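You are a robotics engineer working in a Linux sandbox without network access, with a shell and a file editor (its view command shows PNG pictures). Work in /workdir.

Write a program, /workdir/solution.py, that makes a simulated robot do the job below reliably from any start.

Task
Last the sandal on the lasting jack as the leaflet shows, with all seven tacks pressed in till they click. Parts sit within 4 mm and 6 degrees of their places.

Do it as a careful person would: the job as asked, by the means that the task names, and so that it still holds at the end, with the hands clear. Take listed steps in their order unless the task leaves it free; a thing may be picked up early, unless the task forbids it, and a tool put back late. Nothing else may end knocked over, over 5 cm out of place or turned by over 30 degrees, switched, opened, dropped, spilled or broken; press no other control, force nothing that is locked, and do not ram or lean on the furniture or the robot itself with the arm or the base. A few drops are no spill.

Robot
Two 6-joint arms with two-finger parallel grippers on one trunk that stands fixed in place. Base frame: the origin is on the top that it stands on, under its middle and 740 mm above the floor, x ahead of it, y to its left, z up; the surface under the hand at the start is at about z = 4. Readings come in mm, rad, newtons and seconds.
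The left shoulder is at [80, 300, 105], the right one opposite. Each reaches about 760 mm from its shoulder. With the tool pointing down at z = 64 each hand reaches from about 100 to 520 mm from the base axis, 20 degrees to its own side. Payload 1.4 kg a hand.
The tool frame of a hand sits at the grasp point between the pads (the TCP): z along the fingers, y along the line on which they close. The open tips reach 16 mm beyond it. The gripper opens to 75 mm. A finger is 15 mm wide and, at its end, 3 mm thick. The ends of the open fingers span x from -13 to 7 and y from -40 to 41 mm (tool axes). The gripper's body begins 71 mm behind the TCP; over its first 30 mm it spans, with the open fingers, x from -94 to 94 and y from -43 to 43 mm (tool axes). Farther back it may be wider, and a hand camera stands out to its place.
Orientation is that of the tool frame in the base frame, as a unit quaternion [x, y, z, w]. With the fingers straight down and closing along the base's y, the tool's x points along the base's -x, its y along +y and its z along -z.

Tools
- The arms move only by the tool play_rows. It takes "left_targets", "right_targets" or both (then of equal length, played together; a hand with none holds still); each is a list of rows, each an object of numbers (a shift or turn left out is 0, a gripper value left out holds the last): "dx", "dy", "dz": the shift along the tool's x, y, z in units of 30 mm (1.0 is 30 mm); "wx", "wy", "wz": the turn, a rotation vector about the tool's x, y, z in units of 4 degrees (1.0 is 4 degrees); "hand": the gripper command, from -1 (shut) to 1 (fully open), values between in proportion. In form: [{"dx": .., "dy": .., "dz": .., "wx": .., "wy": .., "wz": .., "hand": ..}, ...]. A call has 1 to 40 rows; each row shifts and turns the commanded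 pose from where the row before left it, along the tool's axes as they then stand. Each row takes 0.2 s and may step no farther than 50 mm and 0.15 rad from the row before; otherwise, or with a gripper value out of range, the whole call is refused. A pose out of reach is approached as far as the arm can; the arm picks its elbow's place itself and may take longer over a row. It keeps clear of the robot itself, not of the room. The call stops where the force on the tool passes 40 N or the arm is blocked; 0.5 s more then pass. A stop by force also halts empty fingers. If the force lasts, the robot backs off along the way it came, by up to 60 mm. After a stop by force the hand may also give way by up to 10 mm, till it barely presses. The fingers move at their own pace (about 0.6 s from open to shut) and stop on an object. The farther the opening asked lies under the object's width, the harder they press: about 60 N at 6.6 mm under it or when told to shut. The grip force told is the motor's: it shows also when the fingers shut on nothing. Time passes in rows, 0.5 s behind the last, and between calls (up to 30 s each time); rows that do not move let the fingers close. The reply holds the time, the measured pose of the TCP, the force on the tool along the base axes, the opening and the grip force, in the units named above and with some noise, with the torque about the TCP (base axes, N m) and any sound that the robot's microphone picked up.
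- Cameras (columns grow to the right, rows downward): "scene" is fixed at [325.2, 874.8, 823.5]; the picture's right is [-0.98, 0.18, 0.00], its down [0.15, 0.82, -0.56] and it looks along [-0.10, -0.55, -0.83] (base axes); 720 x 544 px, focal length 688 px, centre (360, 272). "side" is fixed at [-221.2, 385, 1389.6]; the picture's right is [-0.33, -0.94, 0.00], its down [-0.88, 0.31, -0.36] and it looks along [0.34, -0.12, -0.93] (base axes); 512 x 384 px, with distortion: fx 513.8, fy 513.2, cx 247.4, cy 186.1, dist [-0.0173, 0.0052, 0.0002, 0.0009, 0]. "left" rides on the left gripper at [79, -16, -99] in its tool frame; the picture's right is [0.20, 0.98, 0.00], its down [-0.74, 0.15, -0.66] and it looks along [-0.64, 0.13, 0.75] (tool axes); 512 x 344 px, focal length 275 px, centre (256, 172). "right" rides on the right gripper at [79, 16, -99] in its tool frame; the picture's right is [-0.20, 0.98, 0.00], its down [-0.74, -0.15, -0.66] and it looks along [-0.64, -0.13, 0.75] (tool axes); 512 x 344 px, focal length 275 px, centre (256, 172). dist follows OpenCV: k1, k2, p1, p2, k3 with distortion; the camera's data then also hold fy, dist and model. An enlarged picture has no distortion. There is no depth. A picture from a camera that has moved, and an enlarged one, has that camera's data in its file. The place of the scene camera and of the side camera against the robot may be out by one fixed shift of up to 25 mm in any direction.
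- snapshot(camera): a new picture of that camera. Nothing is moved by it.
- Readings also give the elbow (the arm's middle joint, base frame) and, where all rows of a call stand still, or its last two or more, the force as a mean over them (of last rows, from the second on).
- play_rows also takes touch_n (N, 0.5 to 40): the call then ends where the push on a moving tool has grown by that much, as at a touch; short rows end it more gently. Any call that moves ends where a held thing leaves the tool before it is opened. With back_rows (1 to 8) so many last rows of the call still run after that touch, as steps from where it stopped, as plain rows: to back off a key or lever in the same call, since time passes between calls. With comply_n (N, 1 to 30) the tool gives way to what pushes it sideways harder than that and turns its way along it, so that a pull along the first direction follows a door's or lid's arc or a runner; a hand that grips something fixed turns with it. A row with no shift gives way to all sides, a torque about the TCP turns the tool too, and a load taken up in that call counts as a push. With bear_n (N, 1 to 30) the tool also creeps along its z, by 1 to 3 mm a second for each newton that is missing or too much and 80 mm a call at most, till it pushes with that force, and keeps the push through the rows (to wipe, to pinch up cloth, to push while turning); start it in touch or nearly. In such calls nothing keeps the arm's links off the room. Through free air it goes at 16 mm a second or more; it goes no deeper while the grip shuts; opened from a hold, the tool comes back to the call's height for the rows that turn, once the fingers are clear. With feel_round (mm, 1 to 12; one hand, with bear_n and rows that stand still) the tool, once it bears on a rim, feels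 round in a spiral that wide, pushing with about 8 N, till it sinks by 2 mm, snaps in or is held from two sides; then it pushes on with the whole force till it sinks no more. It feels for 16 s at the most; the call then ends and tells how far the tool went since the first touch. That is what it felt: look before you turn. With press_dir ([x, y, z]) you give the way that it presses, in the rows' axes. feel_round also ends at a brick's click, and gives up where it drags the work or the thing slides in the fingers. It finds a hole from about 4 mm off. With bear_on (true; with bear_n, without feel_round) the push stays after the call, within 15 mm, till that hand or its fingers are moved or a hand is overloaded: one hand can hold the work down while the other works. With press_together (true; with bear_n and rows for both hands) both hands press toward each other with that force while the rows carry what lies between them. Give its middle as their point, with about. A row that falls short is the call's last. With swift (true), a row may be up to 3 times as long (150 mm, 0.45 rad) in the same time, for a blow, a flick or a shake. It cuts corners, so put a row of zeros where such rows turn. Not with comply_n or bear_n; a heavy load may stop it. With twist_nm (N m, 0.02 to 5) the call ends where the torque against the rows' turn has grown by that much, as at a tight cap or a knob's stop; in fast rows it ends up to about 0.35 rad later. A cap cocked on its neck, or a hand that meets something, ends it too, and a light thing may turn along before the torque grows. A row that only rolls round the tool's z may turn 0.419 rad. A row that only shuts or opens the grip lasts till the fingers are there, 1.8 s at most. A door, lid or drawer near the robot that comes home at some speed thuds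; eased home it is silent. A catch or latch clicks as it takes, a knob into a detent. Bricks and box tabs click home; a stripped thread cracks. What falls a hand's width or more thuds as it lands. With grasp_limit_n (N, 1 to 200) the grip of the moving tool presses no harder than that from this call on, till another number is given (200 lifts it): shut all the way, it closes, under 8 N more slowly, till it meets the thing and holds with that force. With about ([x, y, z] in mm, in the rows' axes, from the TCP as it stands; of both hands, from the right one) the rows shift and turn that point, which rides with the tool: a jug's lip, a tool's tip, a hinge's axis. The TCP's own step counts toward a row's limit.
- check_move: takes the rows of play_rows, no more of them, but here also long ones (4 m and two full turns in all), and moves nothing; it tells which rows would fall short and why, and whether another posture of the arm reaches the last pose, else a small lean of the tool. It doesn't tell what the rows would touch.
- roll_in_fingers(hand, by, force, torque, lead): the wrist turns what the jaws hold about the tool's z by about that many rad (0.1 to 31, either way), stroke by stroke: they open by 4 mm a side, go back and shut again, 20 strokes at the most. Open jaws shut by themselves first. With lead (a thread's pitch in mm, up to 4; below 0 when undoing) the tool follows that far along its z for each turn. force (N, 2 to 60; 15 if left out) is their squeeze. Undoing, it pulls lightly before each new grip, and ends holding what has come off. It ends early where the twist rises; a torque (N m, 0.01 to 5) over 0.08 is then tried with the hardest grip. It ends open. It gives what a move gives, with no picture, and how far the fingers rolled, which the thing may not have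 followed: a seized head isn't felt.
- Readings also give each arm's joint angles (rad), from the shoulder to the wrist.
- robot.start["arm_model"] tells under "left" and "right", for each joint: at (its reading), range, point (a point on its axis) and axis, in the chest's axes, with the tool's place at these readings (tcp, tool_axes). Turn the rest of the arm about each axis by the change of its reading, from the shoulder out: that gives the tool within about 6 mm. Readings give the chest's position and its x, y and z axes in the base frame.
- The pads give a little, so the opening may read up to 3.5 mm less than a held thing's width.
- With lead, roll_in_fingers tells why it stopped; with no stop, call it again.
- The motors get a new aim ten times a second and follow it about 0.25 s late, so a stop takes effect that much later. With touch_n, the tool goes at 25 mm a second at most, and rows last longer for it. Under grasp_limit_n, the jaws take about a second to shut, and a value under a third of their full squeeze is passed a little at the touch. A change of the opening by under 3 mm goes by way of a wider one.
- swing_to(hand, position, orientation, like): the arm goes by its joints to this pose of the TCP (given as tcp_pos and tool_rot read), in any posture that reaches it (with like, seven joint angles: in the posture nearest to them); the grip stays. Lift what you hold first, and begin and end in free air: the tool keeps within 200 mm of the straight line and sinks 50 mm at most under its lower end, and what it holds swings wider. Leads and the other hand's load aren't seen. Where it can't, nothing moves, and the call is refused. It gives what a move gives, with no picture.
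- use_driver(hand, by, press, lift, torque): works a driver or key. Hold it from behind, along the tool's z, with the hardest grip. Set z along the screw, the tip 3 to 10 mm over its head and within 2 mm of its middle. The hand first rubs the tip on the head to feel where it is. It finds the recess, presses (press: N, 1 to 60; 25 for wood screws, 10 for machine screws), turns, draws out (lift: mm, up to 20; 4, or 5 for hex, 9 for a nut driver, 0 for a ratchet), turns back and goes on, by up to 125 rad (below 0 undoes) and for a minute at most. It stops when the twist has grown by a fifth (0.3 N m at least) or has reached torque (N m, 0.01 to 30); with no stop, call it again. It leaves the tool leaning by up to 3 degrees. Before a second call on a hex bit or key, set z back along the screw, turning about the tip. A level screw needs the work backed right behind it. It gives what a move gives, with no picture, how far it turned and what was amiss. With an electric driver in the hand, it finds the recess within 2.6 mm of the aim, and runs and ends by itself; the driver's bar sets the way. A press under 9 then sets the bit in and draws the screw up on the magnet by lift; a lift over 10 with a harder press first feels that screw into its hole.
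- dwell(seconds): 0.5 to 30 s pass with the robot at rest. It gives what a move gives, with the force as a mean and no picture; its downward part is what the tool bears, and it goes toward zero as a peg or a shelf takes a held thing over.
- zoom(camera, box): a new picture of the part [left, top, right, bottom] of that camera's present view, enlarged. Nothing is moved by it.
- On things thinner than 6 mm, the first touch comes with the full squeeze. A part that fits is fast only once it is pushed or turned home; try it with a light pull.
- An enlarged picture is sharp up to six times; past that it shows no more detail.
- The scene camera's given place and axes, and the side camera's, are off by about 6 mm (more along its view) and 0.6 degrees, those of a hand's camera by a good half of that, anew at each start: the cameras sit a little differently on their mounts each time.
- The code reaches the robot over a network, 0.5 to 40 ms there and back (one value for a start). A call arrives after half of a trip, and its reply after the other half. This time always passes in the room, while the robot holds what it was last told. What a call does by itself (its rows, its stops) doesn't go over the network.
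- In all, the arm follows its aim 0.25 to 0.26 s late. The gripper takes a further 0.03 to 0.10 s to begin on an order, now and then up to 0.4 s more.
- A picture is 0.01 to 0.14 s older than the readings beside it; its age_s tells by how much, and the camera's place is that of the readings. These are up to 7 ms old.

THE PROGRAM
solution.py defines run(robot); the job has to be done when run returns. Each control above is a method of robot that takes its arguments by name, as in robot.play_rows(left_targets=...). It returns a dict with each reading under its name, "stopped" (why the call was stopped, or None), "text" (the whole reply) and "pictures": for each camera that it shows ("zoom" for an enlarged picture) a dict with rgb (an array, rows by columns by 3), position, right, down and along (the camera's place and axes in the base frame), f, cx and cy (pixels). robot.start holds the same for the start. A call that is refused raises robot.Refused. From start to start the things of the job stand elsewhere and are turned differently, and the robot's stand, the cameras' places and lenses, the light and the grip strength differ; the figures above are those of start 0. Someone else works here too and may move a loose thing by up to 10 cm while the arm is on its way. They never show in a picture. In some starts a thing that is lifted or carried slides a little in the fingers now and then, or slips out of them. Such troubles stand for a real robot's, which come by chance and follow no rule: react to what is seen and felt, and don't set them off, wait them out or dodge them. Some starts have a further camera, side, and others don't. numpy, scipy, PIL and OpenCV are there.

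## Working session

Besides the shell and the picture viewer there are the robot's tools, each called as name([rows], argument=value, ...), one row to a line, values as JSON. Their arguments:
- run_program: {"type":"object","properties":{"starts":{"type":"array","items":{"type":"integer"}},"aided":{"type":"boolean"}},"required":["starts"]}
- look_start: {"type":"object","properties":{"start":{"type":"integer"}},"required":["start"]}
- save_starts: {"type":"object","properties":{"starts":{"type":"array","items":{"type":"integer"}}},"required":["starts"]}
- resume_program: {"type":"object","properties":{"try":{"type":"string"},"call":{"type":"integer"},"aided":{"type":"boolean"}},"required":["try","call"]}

Start 0 reads:
time: 0.0
left_tcp_pos: [398.1, 296.1, 106.1]
left_tool_rot: [0.0, 1.0, -0.004, -0.006]
left_ft_force: [-0.2, -0.3, 0.2]
left_wrist_torque: [-0.03, 0.02, -0.02]
left_opening: 75.1
left_gripper_force: 0.0
left_joint angles: [0.007, 0.442, 0.0, 1.36, 1.353, 1.564, 0.007]
left_elbow: [194.8, 297.6, 341.0]
right_tcp_pos: [398.9, -296.3, 118.1]
right_tool_rot: [0.001, 1.0, 0.002, -0.012]
right_ft_force: [-0.1, 0.2, -0.1]
right_wrist_torque: [-0.02, -0.04, 0.02]
right_opening: 74.9
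right_gripper_force: 0.1
right_joint angles: [0.007, 0.459, 0.0, 1.29, 1.417, 1.566, 0.009]
right_elbow: [196.6, -299.9, 343.3]
chest position: [0.0, -0.2, 105.0]
chest axes: [[1.0, 0.0, 0.0], [0.0, 1.0, 0.0], [0.0, 0.0, 1.0]]
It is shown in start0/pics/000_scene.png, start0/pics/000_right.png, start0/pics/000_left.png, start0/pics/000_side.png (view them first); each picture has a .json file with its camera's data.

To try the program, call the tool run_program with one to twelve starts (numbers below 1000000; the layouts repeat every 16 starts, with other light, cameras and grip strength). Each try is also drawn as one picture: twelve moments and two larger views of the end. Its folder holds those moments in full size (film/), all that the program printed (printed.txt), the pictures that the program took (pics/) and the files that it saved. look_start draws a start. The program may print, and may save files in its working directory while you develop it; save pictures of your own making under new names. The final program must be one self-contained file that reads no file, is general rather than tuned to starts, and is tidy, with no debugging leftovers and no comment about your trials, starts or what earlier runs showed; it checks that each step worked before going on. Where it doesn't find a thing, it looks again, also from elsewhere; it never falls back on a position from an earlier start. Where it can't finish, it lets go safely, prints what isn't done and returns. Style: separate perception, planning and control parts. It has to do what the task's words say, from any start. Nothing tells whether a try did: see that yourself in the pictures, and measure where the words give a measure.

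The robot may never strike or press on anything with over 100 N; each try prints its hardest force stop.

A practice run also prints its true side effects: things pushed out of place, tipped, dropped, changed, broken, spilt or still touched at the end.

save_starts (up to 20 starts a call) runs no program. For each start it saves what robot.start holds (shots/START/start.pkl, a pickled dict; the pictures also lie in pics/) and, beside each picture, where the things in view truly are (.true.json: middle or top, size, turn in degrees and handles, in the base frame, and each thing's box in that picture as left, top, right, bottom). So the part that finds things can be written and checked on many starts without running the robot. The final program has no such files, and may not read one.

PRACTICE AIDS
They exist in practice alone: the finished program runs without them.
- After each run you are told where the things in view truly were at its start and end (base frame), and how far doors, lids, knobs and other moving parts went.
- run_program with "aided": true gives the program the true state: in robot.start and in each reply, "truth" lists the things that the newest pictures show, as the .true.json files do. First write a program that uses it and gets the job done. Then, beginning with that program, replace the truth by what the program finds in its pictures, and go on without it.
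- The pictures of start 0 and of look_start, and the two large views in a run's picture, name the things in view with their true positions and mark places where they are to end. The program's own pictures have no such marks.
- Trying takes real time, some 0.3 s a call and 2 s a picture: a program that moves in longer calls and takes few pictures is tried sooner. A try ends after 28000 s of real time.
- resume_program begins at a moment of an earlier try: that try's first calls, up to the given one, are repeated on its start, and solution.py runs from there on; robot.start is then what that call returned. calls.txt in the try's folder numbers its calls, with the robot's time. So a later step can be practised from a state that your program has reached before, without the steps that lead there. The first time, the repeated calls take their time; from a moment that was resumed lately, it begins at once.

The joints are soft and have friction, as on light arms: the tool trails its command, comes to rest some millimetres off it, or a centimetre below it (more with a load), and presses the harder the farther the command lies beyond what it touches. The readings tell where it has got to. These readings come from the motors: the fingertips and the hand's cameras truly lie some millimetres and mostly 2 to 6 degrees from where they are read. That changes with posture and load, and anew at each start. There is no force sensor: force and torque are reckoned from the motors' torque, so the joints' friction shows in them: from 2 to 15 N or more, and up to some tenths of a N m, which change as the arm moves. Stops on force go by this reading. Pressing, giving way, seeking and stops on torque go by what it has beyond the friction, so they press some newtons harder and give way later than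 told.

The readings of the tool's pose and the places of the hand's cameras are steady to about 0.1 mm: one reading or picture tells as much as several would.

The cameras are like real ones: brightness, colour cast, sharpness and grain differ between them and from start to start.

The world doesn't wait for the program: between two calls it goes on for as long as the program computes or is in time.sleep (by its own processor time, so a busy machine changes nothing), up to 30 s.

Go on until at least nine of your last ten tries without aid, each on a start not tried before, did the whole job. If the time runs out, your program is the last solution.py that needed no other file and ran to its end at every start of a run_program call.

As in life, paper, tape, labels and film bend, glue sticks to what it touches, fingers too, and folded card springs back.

```bash
cd /workdir; ls -laR . | head -60; for f in start0/pics/*.json; do echo $f; cat $f; echo; done; nproc; free -g
```

```text
.:
total 16
drwxr-xr-x  4 agent agent 4096 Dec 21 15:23 .
drwxr-xr-x 22 root  root  4096 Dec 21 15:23 ..
drwxr-xr-x  2 agent agent 4096 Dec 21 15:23 pics
drwxr-xr-x  3 agent agent 4096 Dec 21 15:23 start0

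./pics:
total 8
drwxr-xr-x 2 agent agent 4096 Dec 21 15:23 .
drwxr-xr-x 4 agent agent 4096 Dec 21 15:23 ..

./start0:
total 12
drwxr-xr-x 3 agent agent 4096 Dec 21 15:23 .
drwxr-xr-x 4 agent agent 4096 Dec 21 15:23 ..
drwxr-xr-x 2 agent agent 4096 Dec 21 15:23 pics

./start0/pics:
total 1260
drwxr-xr-x 2 agent agent   4096 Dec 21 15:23 .
drwxr-xr-x 3 agent agent   4096 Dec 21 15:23 ..
-rw-r--r-- 1 agent agent    196 Jan  1  1970 000_left.json
-rw-r--r-- 1 agent agent 202153 Jan  1  1970 000_left.png
-rw-r--r-- 1 agent agent    198 Jan  1  1970 000_right.json
-rw-r--r-- 1 agent agent 230313 Jan  1  1970 000_right.png
-rw-r--r-- 1 agent agent    195 Jan  1  1970 000_scene.json
-rw-r--r-- 1 agent agent 529583 Jan  1  1970 000_scene.png
-rw-r--r-- 1 agent agent    274 Jan  1  1970 000_side.json
-rw-r--r-- 1 agent agent 294229 Jan  1  1970 000_side.png
start0/pics/000_left.json
{"position": [320.0, 279.9, 206.8], "right": [-0.2026, 0.9793, -0.0033], "down": [0.7469, 0.1567, 0.6462], "along": [0.6333, 0.1285, -0.7631], "f": 275.1, "cx": 256.0, "cy": 172.0, "age_s": 0.025}
start0/pics/000_right.json
{"position": [323.0, -281.1, 220.6], "right": [0.2054, 0.9787, -0.0004], "down": [0.7544, -0.1581, 0.6372], "along": [0.6235, -0.1312, -0.7707], "f": 275.1, "cx": 256.0, "cy": 172.0, "age_s": 0.041}
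start0/pics/000_scene.json
{"position": [325.2, 874.8, 823.5], "right": [-0.9843, 0.1765, 0.0], "down": [0.1465, 0.8165, -0.5584], "along": [-0.0986, -0.5497, -0.8295], "f": 688.5, "cx": 360.0, "cy": 272.0, "age_s": 0.023}
start0/pics/000_side.json
{"position": [-221.2, 385.0, 1389.6], "right": [-0.3304, -0.9438, 0.0], "down": [-0.882, 0.3087, -0.3559], "along": [0.336, -0.1176, -0.9345], "f": 513.8, "cx": 247.4, "cy": 186.1, "fy": 513.2, "dist": [-0.0173, 0.0052, 0.0002, 0.0009, 0], "model": "radial", "age_s": 0.027}
2
               total        used        free      shared  buff/cache   available
Mem:               3           0           3           0           0           3
Swap:              0           0           0
```

View /workdir/start0/pics/000_scene.png

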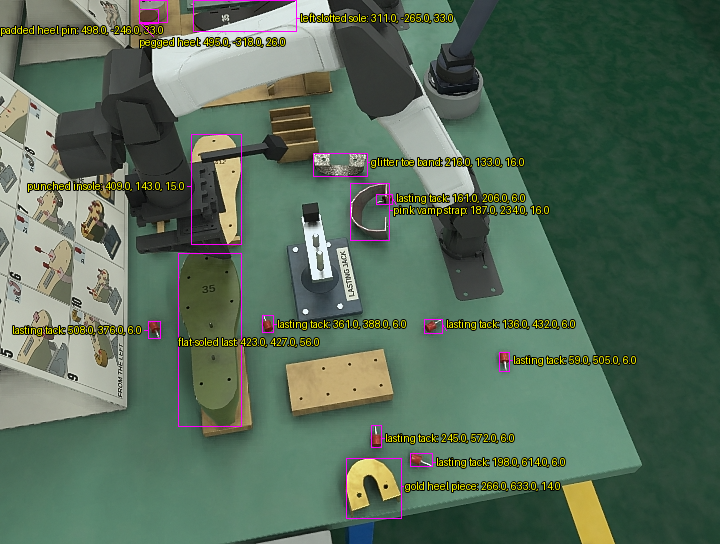

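View /workdir/start0/pics/000_right.png

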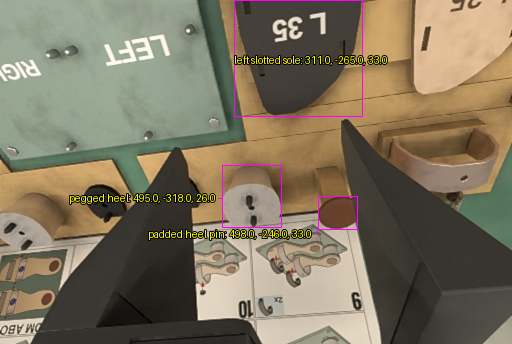

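View /workdir/start0/pics/000_left.png

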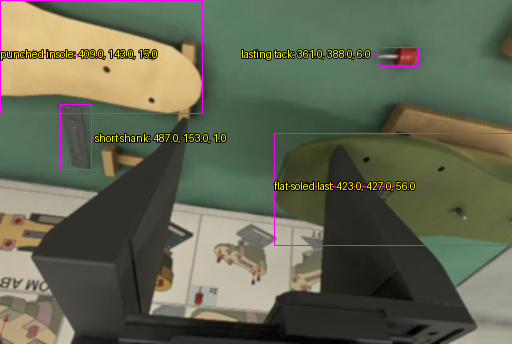

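View /workdir/start0/pics/000_side.png

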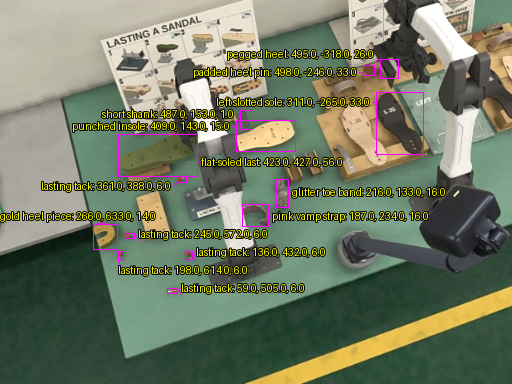

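save_starts(starts=[0,1,2,3,4,5,6,7,8,9,10,11,12,13,14,15])

```text
shots/0: start.pkl, pics/000_scene.true.json, pics/000_right.true.json, pics/000_left.true.json, pics/000_side.true.json
shots/1: start.pkl, pics/000_scene.true.json, pics/000_right.true.json, pics/000_left.true.json, pics/000_side.true.json
shots/2: start.pkl, pics/000_scene.true.json, pics/000_right.true.json, pics/000_left.true.json, pics/000_side.true.json
shots/3: start.pkl, pics/000_scene.true.json, pics/000_right.true.json, pics/000_left.true.json, pics/000_side.true.json
shots/4: start.pkl, pics/000_scene.true.json, pics/000_right.true.json, pics/000_left.true.json, pics/000_side.true.json
shots/5: start.pkl, pics/000_scene.true.json, pics/000_right.true.json, pics/000_left.true.json, pics/000_side.true.json
shots/6: start.pkl, pics/000_scene.true.json, pics/000_right.true.json, pics/000_left.true.json, pics/000_side.true.json
shots/7: start.pkl, pics/000_scene.true.json, pics/000_right.true.json, pics/000_left.true.json, pics/000_side.true.json
shots/8: start.pkl, pics/000_scene.true.json, pics/000_right.true.json, pics/000_left.true.json, pics/000_side.true.json
shots/9: start.pkl, pics/000_scene.true.json, pics/000_right.true.json, pics/000_left.true.json, pics/000_side.true.json
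shots/10: start.pkl, pics/000_scene.true.json, pics/000_right.true.json, pics/000_left.true.json, pics/000_side.true.json
shots/11: start.pkl, pics/000_scene.true.json, pics/000_right.true.json, pics/000_left.true.json, pics/000_side.true.json
shots/12: start.pkl, pics/000_scene.true.json, pics/000_right.true.json, pics/000_left.true.json, pics/000_side.true.json
shots/13: start.pkl, pics/000_scene.true.json, pics/000_right.true.json, pics/000_left.true.json, pics/000_side.true.json
shots/14: start.pkl, pics/000_scene.true.json, pics/000_right.true.json, pics/000_left.true.json, pics/000_side.true.json
shots/15: start.pkl, pics/000_scene.true.json, pics/000_right.true.json, pics/000_left.true.json, pics/000_side.true.json
```

```bash
cd /workdir; ls -R shots/0; for c in scene side left right; do echo == $c; cat shots/0/pics/000_$c.true.json; echo; done; python -c "
import pickle
d=pickle.load(open('shots/0/start.pkl','rb'))
for k,v in d.items():
    if k=='pictures':
        for c,p in v.items(): print(c,{a:(b if a!='rgb' else b.shape) for a,b in p.items()})
    else: print(k,repr(v))
"; python -V; pip list 2>/dev/null
```

```text
shots/0:
pics
start.pkl

shots/0/pics:
000_left.json
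000_left.png
000_left.true.json
000_right.json
000_right.png
000_right.true.json
000_scene.json
000_scene.png
000_scene.true.json
000_side.json
000_side.png
000_side.true.json
== scene
{"time_s": 0.0, "things": [{"name": "flat-soled last", "centre": [423.0, 427.0, 56.0], "size": [226.0, 78.0, 82.0], "yaw": -90.0, "tilt": 0, "foot_top_z": [15.0, 97.0], "box": [178, 253, 241, 426]}, {"name": "punched insole", "centre": [409.0, 143.0, 15.0], "size": [226.0, 78.0, 2.0], "yaw": -91.0, "tilt": 0, "foot_top_z": [14.0, 17.0], "box": [191, 134, 241, 244]}, {"name": "short shank", "centre": [487.0, 153.0, 1.0], "size": [64.0, 16.0, 2.0], "yaw": 178.0, "tilt": 0, "foot_top_z": [0.0, 2.0]}, {"name": "pink vamp strap", "centre": [187.0, 234.0, 16.0], "size": [24.0, 85.0, 54.0], "yaw": -170.0, "tilt": 79, "foot_top_z": [-5.0, 36.0], "box": [350, 183, 389, 240]}, {"name": "glitter toe band", "centre": [216.0, 133.0, 16.0], "size": [22.0, 84.0, 37.0], "yaw": 78.0, "tilt": 13, "foot_top_z": [-5.0, 36.0], "box": [313, 153, 367, 176]}, {"name": "gold heel piece", "centre": [266.0, 633.0, 14.0], "size": [52.0, 59.0, 29.0], "yaw": 97.0, "tilt": 0, "foot_top_z": [0.0, 29.0], "box": [346, 458, 401, 518]}, {"name": "lasting tack", "centre": [245.0, 572.0, 6.0], "size": [12.0, 12.0, 26.0], "yaw": 172.0, "tilt": 90, "foot_top_z": [0.0, 12.0], "box": [371, 425, 381, 447]}, {"name": "lasting tack", "centre": [361.0, 388.0, 6.0], "size": [12.0, 12.0, 26.0], "yaw": -168.0, "tilt": 90, "foot_top_z": [0.0, 12.0], "box": [262, 315, 273, 332]}, {"name": "lasting tack", "centre": [136.0, 432.0, 6.0], "size": [12.0, 12.0, 26.0], "yaw": 115.0, "tilt": 90, "foot_top_z": [0.0, 12.0], "box": [424, 319, 442, 333]}, {"name": "lasting tack", "centre": [161.0, 206.0, 6.0], "size": [12.0, 12.0, 26.0], "yaw": -71.0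, "tilt": 90, "foot_top_z": [-1.0, 13.0], "box": [376, 194, 392, 204]}, {"name": "lasting tack", "centre": [59.0, 505.0, 6.0], "size": [12.0, 12.0, 26.0], "yaw": -9.0, "tilt": 90, "foot_top_z": [0.0, 12.0], "box": [499, 352, 509, 371]}, {"name": "lasting tack", "centre": [508.0, 376.0, 6.0], "size": [12.0, 12.0, 26.0], "yaw": 19.0, "tilt": 90, "foot_top_z": [0.0, 12.0], "box": [148, 321, 160, 338]}, {"name": "lasting tack", "centre": [198.0, 614.0, 6.0], "size": [12.0, 12.0, 26.0], "yaw": 56.0, "tilt": 90, "foot_top_z": [0.0, 12.0], "box": [410, 453, 432, 466]}, {"name": "left slotted sole", "centre": [311.0, -265.0, 33.0], "size": [226.0, 78.0, 46.0], "yaw": 0.0, "tilt": 0, "foot_top_z": [10.0, 56.0], "box": [193, 0, 296, 31]}, {"name": "padded heel pin", "centre": [498.0, -246.0, 33.0], "size": [34.0, 34.0, 52.0], "yaw": 0.0, "tilt": 0, "foot_top_z": [7.0, 59.0], "box": [139, 9, 158, 23]}, {"name": "pegged heel", "centre": [495.0, -318.0, 26.0], "size": [47.0, 51.0, 44.0], "yaw": 0.0, "tilt": 0, "foot_top_z": [4.0, 48.0], "box": [139, 0, 167, 22]}]}
== side
{"time_s": 0.0, "things": [{"name": "flat-soled last", "centre": [423.0, 427.0, 56.0], "size": [226.0, 78.0, 82.0], "yaw": -90.0, "tilt": 0, "foot_top_z": [15.0, 97.0], "box": [118, 134, 197, 176]}, {"name": "punched insole", "centre": [409.0, 143.0, 15.0], "size": [226.0, 78.0, 2.0], "yaw": -91.0, "tilt": 0, "foot_top_z": [14.0, 17.0], "box": [236, 120, 295, 151]}, {"name": "short shank", "centre": [487.0, 153.0, 1.0], "size": [64.0, 16.0, 2.0], "yaw": 178.0, "tilt": 0, "foot_top_z": [0.0, 2.0], "box": [240, 110, 251, 129]}, {"name": "pink vamp strap", "centre": [187.0, 234.0, 16.0], "size": [24.0, 85.0, 54.0], "yaw": -170.0, "tilt": 79, "foot_top_z": [-5.0, 36.0], "box": [242, 204, 268, 226]}, {"name": "glitter toe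 band", "centre": [216.0, 133.0, 16.0], "size": [22.0, 84.0, 37.0], "yaw": 78.0, "tilt": 13, "foot_top_z": [-5.0, 36.0], "box": [276, 179, 288, 207]}, {"name": "gold heel piece", "centre": [266.0, 633.0, 14.0], "size": [52.0, 59.0, 29.0], "yaw": 97.0, "tilt": 0, "foot_top_z": [0.0, 29.0], "box": [93, 224, 117, 249]}, {"name": "lasting tack", "centre": [245.0, 572.0, 6.0], "size": [12.0, 12.0, 26.0], "yaw": 172.0, "tilt": 90, "foot_top_z": [0.0, 12.0], "box": [125, 233, 134, 238]}, {"name": "lasting tack", "centre": [361.0, 388.0, 6.0], "size": [12.0, 12.0, 26.0], "yaw": -168.0, "tilt": 90, "foot_top_z": [0.0, 12.0], "box": [177, 176, 186, 182]}, {"name": "lasting tack", "centre": [136.0, 432.0, 6.0], "size": [12.0, 12.0, 26.0], "yaw": 115.0, "tilt": 90, "foot_top_z": [0.0, 12.0], "box": [185, 251, 192, 259]}, {"name": "lasting tack", "centre": [161.0, 206.0, 6.0], "size": [12.0, 12.0, 26.0], "yaw": -71.0, "tilt": 90, "foot_top_z": [-1.0, 13.0]}, {"name": "lasting tack", "centre": [59.0, 505.0, 6.0], "size": [12.0, 12.0, 26.0], "yaw": -9.0, "tilt": 90, "foot_top_z": [0.0, 12.0], "box": [167, 288, 177, 293]}, {"name": "lasting tack", "centre": [508.0, 376.0, 6.0], "size": [12.0, 12.0, 26.0], "yaw": 19.0, "tilt": 90, "foot_top_z": [0.0, 12.0]}, {"name": "lasting tack", "centre": [198.0, 614.0, 6.0], "size": [12.0, 12.0, 26.0], "yaw": 56.0, "tilt": 90, "foot_top_z": [0.0, 12.0], "box": [118, 251, 123, 260]}, {"name": "left slotted sole", "centre": [311.0, -265.0, 33.0], "size": [226.0, 78.0, 46.0], "yaw": 0.0, "tilt": 0, "foot_top_z": [10.0, 56.0], "box": [376, 92, 423, 154]}, {"name": "padded heel pin", "centre": [498.0, -246.0, 33.0], "size": [34.0, 34.0, 52.0], "yaw": 0.0, "tilt": 0, "foot_top_z": [7.0, 59.0], "box": [363, 65, 374, 75]}, {"name": "pegged heel", "centre":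 [495.0, -318.0, 26.0], "size": [47.0, 51.0, 44.0], "yaw": 0.0, "tilt": 0, "foot_top_z": [4.0, 48.0], "box": [380, 59, 398, 78]}]}
== left
{"time_s": 0.0, "things": [{"name": "flat-soled last", "centre": [423.0, 427.0, 56.0], "size": [226.0, 78.0, 82.0], "yaw": -90.0, "tilt": 0, "foot_top_z": [15.0, 97.0], "box": [274, 133, 512, 245]}, {"name": "punched insole", "centre": [409.0, 143.0, 15.0], "size": [226.0, 78.0, 2.0], "yaw": -91.0, "tilt": 0, "foot_top_z": [14.0, 17.0], "box": [0, 0, 202, 113]}, {"name": "short shank", "centre": [487.0, 153.0, 1.0], "size": [64.0, 16.0, 2.0], "yaw": 178.0, "tilt": 0, "foot_top_z": [0.0, 2.0], "box": [60, 104, 91, 169]}, {"name": "pink vamp strap", "centre": [187.0, 234.0, 16.0], "size": [24.0, 85.0, 54.0], "yaw": -170.0, "tilt": 79, "foot_top_z": [-5.0, 36.0]}, {"name": "glitter toe band", "centre": [216.0, 133.0, 16.0], "size": [22.0, 84.0, 37.0], "yaw": 78.0, "tilt": 13, "foot_top_z": [-5.0, 36.0]}, {"name": "gold heel piece", "centre": [266.0, 633.0, 14.0], "size": [52.0, 59.0, 29.0], "yaw": 97.0, "tilt": 0, "foot_top_z": [0.0, 29.0]}, {"name": "lasting tack", "centre": [245.0, 572.0, 6.0], "size": [12.0, 12.0, 26.0], "yaw": 172.0, "tilt": 90, "foot_top_z": [0.0, 12.0]}, {"name": "lasting tack", "centre": [361.0, 388.0, 6.0], "size": [12.0, 12.0, 26.0], "yaw": -168.0, "tilt": 90, "foot_top_z": [0.0, 12.0], "box": [377, 47, 418, 66]}, {"name": "lasting tack", "centre": [136.0, 432.0, 6.0], "size": [12.0, 12.0, 26.0], "yaw": 115.0, "tilt": 90, "foot_top_z": [0.0, 12.0]}, {"name": "lasting tack", "centre": [161.0, 206.0, 6.0], "size": [12.0, 12.0, 26.0], "yaw": -71.0, "tilt": 90, "foot_top_z": [-1.0, 13.0]}, {"name": "lasting tack", "centre": [59.0, 505.0, 6.0], "size": [12.0, 12.0, 26.0], "yaw": -9.0, "tilt": 90, "foot_top_z": [0.0,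 12.0]}, {"name": "lasting tack", "centre": [508.0, 376.0, 6.0], "size": [12.0, 12.0, 26.0], "yaw": 19.0, "tilt": 90, "foot_top_z": [0.0, 12.0]}, {"name": "lasting tack", "centre": [198.0, 614.0, 6.0], "size": [12.0, 12.0, 26.0], "yaw": 56.0, "tilt": 90, "foot_top_z": [0.0, 12.0]}, {"name": "left slotted sole", "centre": [311.0, -265.0, 33.0], "size": [226.0, 78.0, 46.0], "yaw": 0.0, "tilt": 0, "foot_top_z": [10.0, 56.0]}, {"name": "padded heel pin", "centre": [498.0, -246.0, 33.0], "size": [34.0, 34.0, 52.0], "yaw": 0.0, "tilt": 0, "foot_top_z": [7.0, 59.0]}, {"name": "pegged heel", "centre": [495.0, -318.0, 26.0], "size": [47.0, 51.0, 44.0], "yaw": 0.0, "tilt": 0, "foot_top_z": [4.0, 48.0]}]}
== right
{"time_s": 0.0, "things": [{"name": "flat-soled last", "centre": [423.0, 427.0, 56.0], "size": [226.0, 78.0, 82.0], "yaw": -90.0, "tilt": 0, "foot_top_z": [15.0, 97.0]}, {"name": "punched insole", "centre": [409.0, 143.0, 15.0], "size": [226.0, 78.0, 2.0], "yaw": -91.0, "tilt": 0, "foot_top_z": [14.0, 17.0]}, {"name": "short shank", "centre": [487.0, 153.0, 1.0], "size": [64.0, 16.0, 2.0], "yaw": 178.0, "tilt": 0, "foot_top_z": [0.0, 2.0]}, {"name": "pink vamp strap", "centre": [187.0, 234.0, 16.0], "size": [24.0, 85.0, 54.0], "yaw": -170.0, "tilt": 79, "foot_top_z": [-5.0, 36.0]}, {"name": "glitter toe band", "centre": [216.0, 133.0, 16.0], "size": [22.0, 84.0, 37.0], "yaw": 78.0, "tilt": 13, "foot_top_z": [-5.0, 36.0]}, {"name": "gold heel piece", "centre": [266.0, 633.0, 14.0], "size": [52.0, 59.0, 29.0], "yaw": 97.0, "tilt": 0, "foot_top_z": [0.0, 29.0]}, {"name": "lasting tack", "centre": [245.0, 572.0, 6.0], "size": [12.0, 12.0, 26.0], "yaw": 172.0, "tilt": 90, "foot_top_z": [0.0, 12.0]}, {"name": "lasting tack", "centre": [361.0, 388.0, 6.0], "size": [12.0, 12.0, 26.0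], "yaw": -168.0, "tilt": 90, "foot_top_z": [0.0, 12.0]}, {"name": "lasting tack", "centre": [136.0, 432.0, 6.0], "size": [12.0, 12.0, 26.0], "yaw": 115.0, "tilt": 90, "foot_top_z": [0.0, 12.0]}, {"name": "lasting tack", "centre": [161.0, 206.0, 6.0], "size": [12.0, 12.0, 26.0], "yaw": -71.0, "tilt": 90, "foot_top_z": [-1.0, 13.0]}, {"name": "lasting tack", "centre": [59.0, 505.0, 6.0], "size": [12.0, 12.0, 26.0], "yaw": -9.0, "tilt": 90, "foot_top_z": [0.0, 12.0]}, {"name": "lasting tack", "centre": [508.0, 376.0, 6.0], "size": [12.0, 12.0, 26.0], "yaw": 19.0, "tilt": 90, "foot_top_z": [0.0, 12.0]}, {"name": "lasting tack", "centre": [198.0, 614.0, 6.0], "size": [12.0, 12.0, 26.0], "yaw": 56.0, "tilt": 90, "foot_top_z": [0.0, 12.0]}, {"name": "left slotted sole", "centre": [311.0, -265.0, 33.0], "size": [226.0, 78.0, 46.0], "yaw": 0.0, "tilt": 0, "foot_top_z": [10.0, 56.0], "box": [234, 0, 362, 116]}, {"name": "padded heel pin", "centre": [498.0, -246.0, 33.0], "size": [34.0, 34.0, 52.0], "yaw": 0.0, "tilt": 0, "foot_top_z": [7.0, 59.0], "box": [318, 196, 357, 229]}, {"name": "pegged heel", "centre": [495.0, -318.0, 26.0], "size": [47.0, 51.0, 44.0], "yaw": 0.0, "tilt": 0, "foot_top_z": [4.0, 48.0], "box": [222, 165, 281, 227]}]}
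stopped None
text 'time: 0.0\nleft_tcp_pos: [398.1, 296.1, 106.1]\nleft_tool_rot: [0.0, 1.0, -0.004, -0.006]\nleft_ft_force: [-0.2, -0.3, 0.2]\nleft_wrist_torque: [-0.03, 0.02, -0.02]\nleft_opening: 75.1\nleft_gripper_force: 0.0\nleft_joint angles: [0.007, 0.442, 0.0, 1.36, 1.353, 1.564, 0.007]\nleft_elbow: [194.8, 297.6, 341.0]\nright_tcp_pos: [398.9, -296.3, 118.1]\nright_tool_rot: [0.001, 1.0, 0.002, -0.012]\nright_ft_force: [-0.1, 0.2, -0.1]\nright_wrist_torque: [-0.02, -0.04, 0.02]\nright_opening: 74.9\nright_gripper_force: 0.1\nright_joint angles: [0.007, 0.459, 0.0, 1.29, 1.417, 1.566, 0.009]\nright_elbow: [196.6, -299.9, 343.3]\nchest position: [0.0, -0.2, 105.0]\nchest axes: [[1.0, 0.0, 0.0], [0.0, 1.0, 0.0], [0.0, 0.0, 1.0]]'
time 0.0
left_tcp_pos [398.1, 296.1, 106.1]
left_tool_rot [0.0, 1.0, -0.004, -0.006]
left_ft_force [-0.2, -0.3, 0.2]
left_wrist_torque [-0.03, 0.02, -0.02]
left_opening 75.1
left_gripper_force 0.0
left_joint angles [0.007, 0.442, 0.0, 1.36, 1.353, 1.564, 0.007]
left_elbow [194.8, 297.6, 341.0]
right_tcp_pos [398.9, -296.3, 118.1]
right_tool_rot [0.001, 1.0, 0.002, -0.012]
right_ft_force [-0.1, 0.2, -0.1]
right_wrist_torque [-0.02, -0.04, 0.02]
right_opening 74.9
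right_gripper_force 0.1
right_joint angles [0.007, 0.459, 0.0, 1.29, 1.417, 1.566, 0.009]
right_elbow [196.6, -299.9, 343.3]
chest position [0.0, -0.2, 105.0]
chest axes [[1.0, 0.0, 0.0], [0.0, 1.0, 0.0], [0.0, 0.0, 1.0]]
scene {'position': array([325.2, 874.8, 823.5]), 'right': array([-0.9843,  0.1765,  0.    ]), 'down': array([ 0.1465,  0.8165, -0.5584]), 'along': array([-0.0986, -0.5497, -0.8295]), 'f': 688.5, 'cx': 360.0, 'cy': 272.0, 'age_s': 0.023, 'rgb': (544, 720, 3)}
right {'position': array([ 323. , -281.1,  220.6]), 'right': array([ 2.054e-01,  9.787e-01, -4.000e-04]), 'down': array([ 0.7544, -0.1581,  0.6372]), 'along': array([ 0.6235, -0.1312, -0.7707]), 'f': 275.1, 'cx': 256.0, 'cy': 172.0, 'age_s': 0.041, 'rgb': (344, 512, 3)}
left {'position': array([320. , 279.9, 206.8]), 'right': array([-0.2026,  0.9793, -0.0033]), 'down': array([0.7469, 0.1567, 0.6462]), 'along': array([ 0.6333,  0.1285, -0.7631]), 'f': 275.1, 'cx': 256.0, 'cy': 172.0, 'age_s': 0.025, 'rgb': (344, 512, 3)}
side {'position': array([-221.2,  385. , 1389.6]), 'right': array([-0.3304, -0.9438,  0.    ]), 'down': array([-0.882 ,  0.3087, -0.3559]), 'along': array([ 0.336 , -0.1176, -0.9345]), 'f': 513.8, 'cx': 247.4, 'cy': 186.1, 'fy': 513.2, 'dist': array([-0.0173,  0.0052,  0.0002,  0.0009,  0.    ]), 'model': 'radial', 'age_s': 0.027, 'rgb': (384, 512, 3)}
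arm_model {'left': {'at': [0.00716, 0.44227, 0.0, 1.35979, 1.35211, 1.56434, 0.00716], 'range': [[-2.58309, 3.01942], [-1.53589, 2.05949], [0.0, 0.0], [0.03491, 3.05433], [-1.53589, 1.53589], [0.03491, 3.10669], [-2.05949, 2.05949]], 'point': [[60.0, 300.0, -40.9], [80.0, 299.8, 0.0], [80.0, 299.8, 0.0], [193.0, 299.0, 238.6], [445.2, 297.2, 240.9], [483.8, 297.0, 166.4], [443.8, 297.1, 131.6]], 'axis': [[0.0, 0.0, -1.0], [0.0071, 1.0, 0.0], [0.0, 0.0, 0.0], [0.0071, 1.0, 0.0], [0.0071, 1.0, 0.0], [0.9999, -0.0071, -0.0124], [0.0124, 0.0064, 0.9999]], 'slides': [False, False, False, False, False, False, False], 'tcp': [398.2, 296.2, 1.2], 'tool_axes': [[-0.9999, -0.0001, 0.0124], [-0.0001, 1.0, -0.0064], [-0.0124, -0.0064, -0.9999]]}, 'right': {'at': [0.00663, 0.45885, 0.0, 1.2905, 1.41686, 1.56591, 0.00873], 'range': [[-2.58309, 3.01942], [-1.53589, 2.05949], [0.0, 0.0], [0.03491, 3.05433], [-1.53589, 1.53589], [0.03491, 3.10669], [-2.05949, 2.05949]], 'point': [[60.0, -300.0, -40.9], [80.0, -299.8, 0.0], [80.0, -299.8, 0.0], [196.9, -299.1, 236.7], [448.7, -297.4, 252.3], [486.3, -297.2, 177.4], [446.0, -297.3, 143.0]], 'axis': [[0.0, 0.0, 1.0], [-0.0067, 1.0, 0.0], [0.0, 0.0, 0.0], [-0.0067, 1.0, 0.0], [-0.0067, 1.0, 0.0], [-0.9997, -0.0067, 0.0245], [-0.0245, 0.0047, -0.9997]], 'slides': [False, False, False, False, False, False, False], 'tcp': [398.8, -296.5, 13.2], 'tool_axes': [[-0.9997, 0.0021, 0.0245], [0.0022, 1.0, 0.0047], [-0.0245, 0.0047, -0.9997]]}}
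Python 3.13.15
```

```bash
cd /workdir; python - <<'E'
import pickle, numpy as np
from PIL import Image
ims=[]
for s in range(16):
    d=pickle.load(open(f'shots/{s}/start.pkl','rb'))
    p=d['pictures']
    print(s,list(p), p['scene']['position'],p['scene']['f'],p['scene']['rgb'].shape, d['left_tcp_pos'], d['chest position'], p['side']['position'] if 'side' in p else None)
    ims.append(p['scene']['rgb'])
for k in range(4):
    a=ims[4*k:4*k+4]
    Image.fromarray(np.vstack([np.hstack(a[:2]),np.hstack(a[2:])])).save(f'pics/m{k}.png')
E
python -c "import cv2,scipy,numpy;print(cv2.__version__,scipy.__version__,numpy.__version__)"; python -c "import matplotlib" ; python -c "import torch"; python -c "import numba"; python -c "import mujoco"; which gcc g++ cc
```

```text
0 ['scene', 'right', 'left', 'side'] [325.2 874.8 823.5] 688.5 (544, 720, 3) [398.1, 296.1, 106.1] [0.0, -0.2, 105.0] [-221.2  385.  1389.6]
1 ['scene', 'right', 'left', 'side'] [-161.2 -614.6 1089.8] 747.3 (544, 720, 3) [396.8, 296.5, 112.0] [0.0, 0.2, 104.8] [-85.5 -30.5 955.1]
2 ['scene', 'right', 'left', 'side'] [-237.5  577.2 1046.8] 747.3 (544, 720, 3) [395.1, 296.2, 113.0] [-0.1, -0.1, 105.0] [ -75.2 -193.  1263.3]
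3 ['scene', 'right', 'left', 'side'] [-216.4 -565.9  609.1] 659.3 (544, 720, 3) [396.7, 296.4, 111.8] [-0.2, -0.2, 104.9] [ 105.6  107.7 1017.3]
4 ['scene', 'right', 'left', 'side'] [-242.2 -745.1  956. ] 747.3 (544, 720, 3) [398.7, 296.1, 108.8] [0.0, -0.0, 105.0] [-225.9   17.6 1314. ]
5 ['scene', 'right', 'left', 'side'] [-343.9 -693.2 1026.7] 747.3 (544, 720, 3) [398.4, 296.1, 118.1] [0.1, -0.1, 104.9] [  42.   69. 1044.]
6 ['scene', 'right', 'left', 'side'] [ -68.5 -361.3  802.7] 684.4 (544, 720, 3) [399.3, 296.6, 127.7] [0.0, -0.1, 104.9] [ 270.9 -211.3 1318.8]
7 ['scene', 'right', 'left', 'side'] [ 95.2 455.7 875.7] 715.8 (544, 720, 3) [398.7, 296.0, 112.8] [0.0, 0.0, 105.0] [ 103.1 -265.6  972.5]
8 ['scene', 'right', 'left', 'side'] [ -33.2 -481.   784.3] 715.7 (544, 720, 3) [396.6, 296.5, 112.3] [0.1, -0.1, 105.1] [ -26.2 -127.6 1329.4]
9 ['scene', 'right', 'left', 'side'] [-290.  -768.6  877.8] 747.3 (544, 720, 3) [397.8, 295.9, 112.3] [0.0, 0.1, 104.8] [ 115.  -121.7 1011.3]
10 ['scene', 'right', 'left', 'side'] [ -41.5 -346.3  869.8] 687.1 (544, 720, 3) [397.8, 296.1, 115.6] [-0.0, 0.1, 104.8] [-186.3  136.6 1285.6]
11 ['scene', 'right', 'left', 'side'] [-151.  -465.5  732.6] 747.3 (544, 720, 3) [393.1, 296.2, 114.4] [0.1, -0.1, 105.0] [ 118.6   78.1 1073.8]
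12 ['scene', 'right', 'left', 'side'] [ 580.1 -397.3  883.8] 552.6 (544, 720, 3) [398.3, 296.3, 112.2] [-0.1, -0.0, 104.8] [  48.4  -69.4 1027.1]
13 ['scene', 'right', 'left', 'side'] [ -88.7 -404.9  877.4] 747.3 (544, 720, 3) [397.8, 296.0, 116.0] [0.0, 0.0, 105.1] [-179.7  281.9 1364.9]
14 ['scene', 'right', 'left', 'side'] [-182.7 -436.3  832.1] 657.6 (544, 720, 3) [398.2, 296.2, 124.7] [-0.0, -0.1, 105.0] [  93.8  115.8 1039. ]
15 ['scene', 'right', 'left', 'side'] [-144.2 -601.8  717.9] 739.2 (544, 720, 3) [399.8, 296.2, 106.7] [-0.2, 0.1, 104.9] [ -44.1  -31.7 1407.1]
4.12.0 1.16.1 2.3.5Traceback (most recent call last):
  File "<string>", line 1, in <module>
    import matplotlib
ModuleNotFoundError: No module named 'matplotlib'
Traceback (most recent call last):
  File "<string>", line 1, in <module>
    import torch
ModuleNotFoundError: No module named 'torch'
Traceback (most recent call last):
  File "<string>", line 1, in <module>
    import numba
ModuleNotFoundError: No module named 'numba'
which: no gcc in (/usr/local/sbin:/usr/local/bin:/usr/sbin:/usr/bin:/sbin:/bin)
which: no g++ in (/usr/local/sbin:/usr/local/bin:/usr/sbin:/usr/bin:/sbin:/bin)
which: no cc in (/usr/local/sbin:/usr/local/bin:/usr/sbin:/usr/bin:/sbin:/bin)
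```

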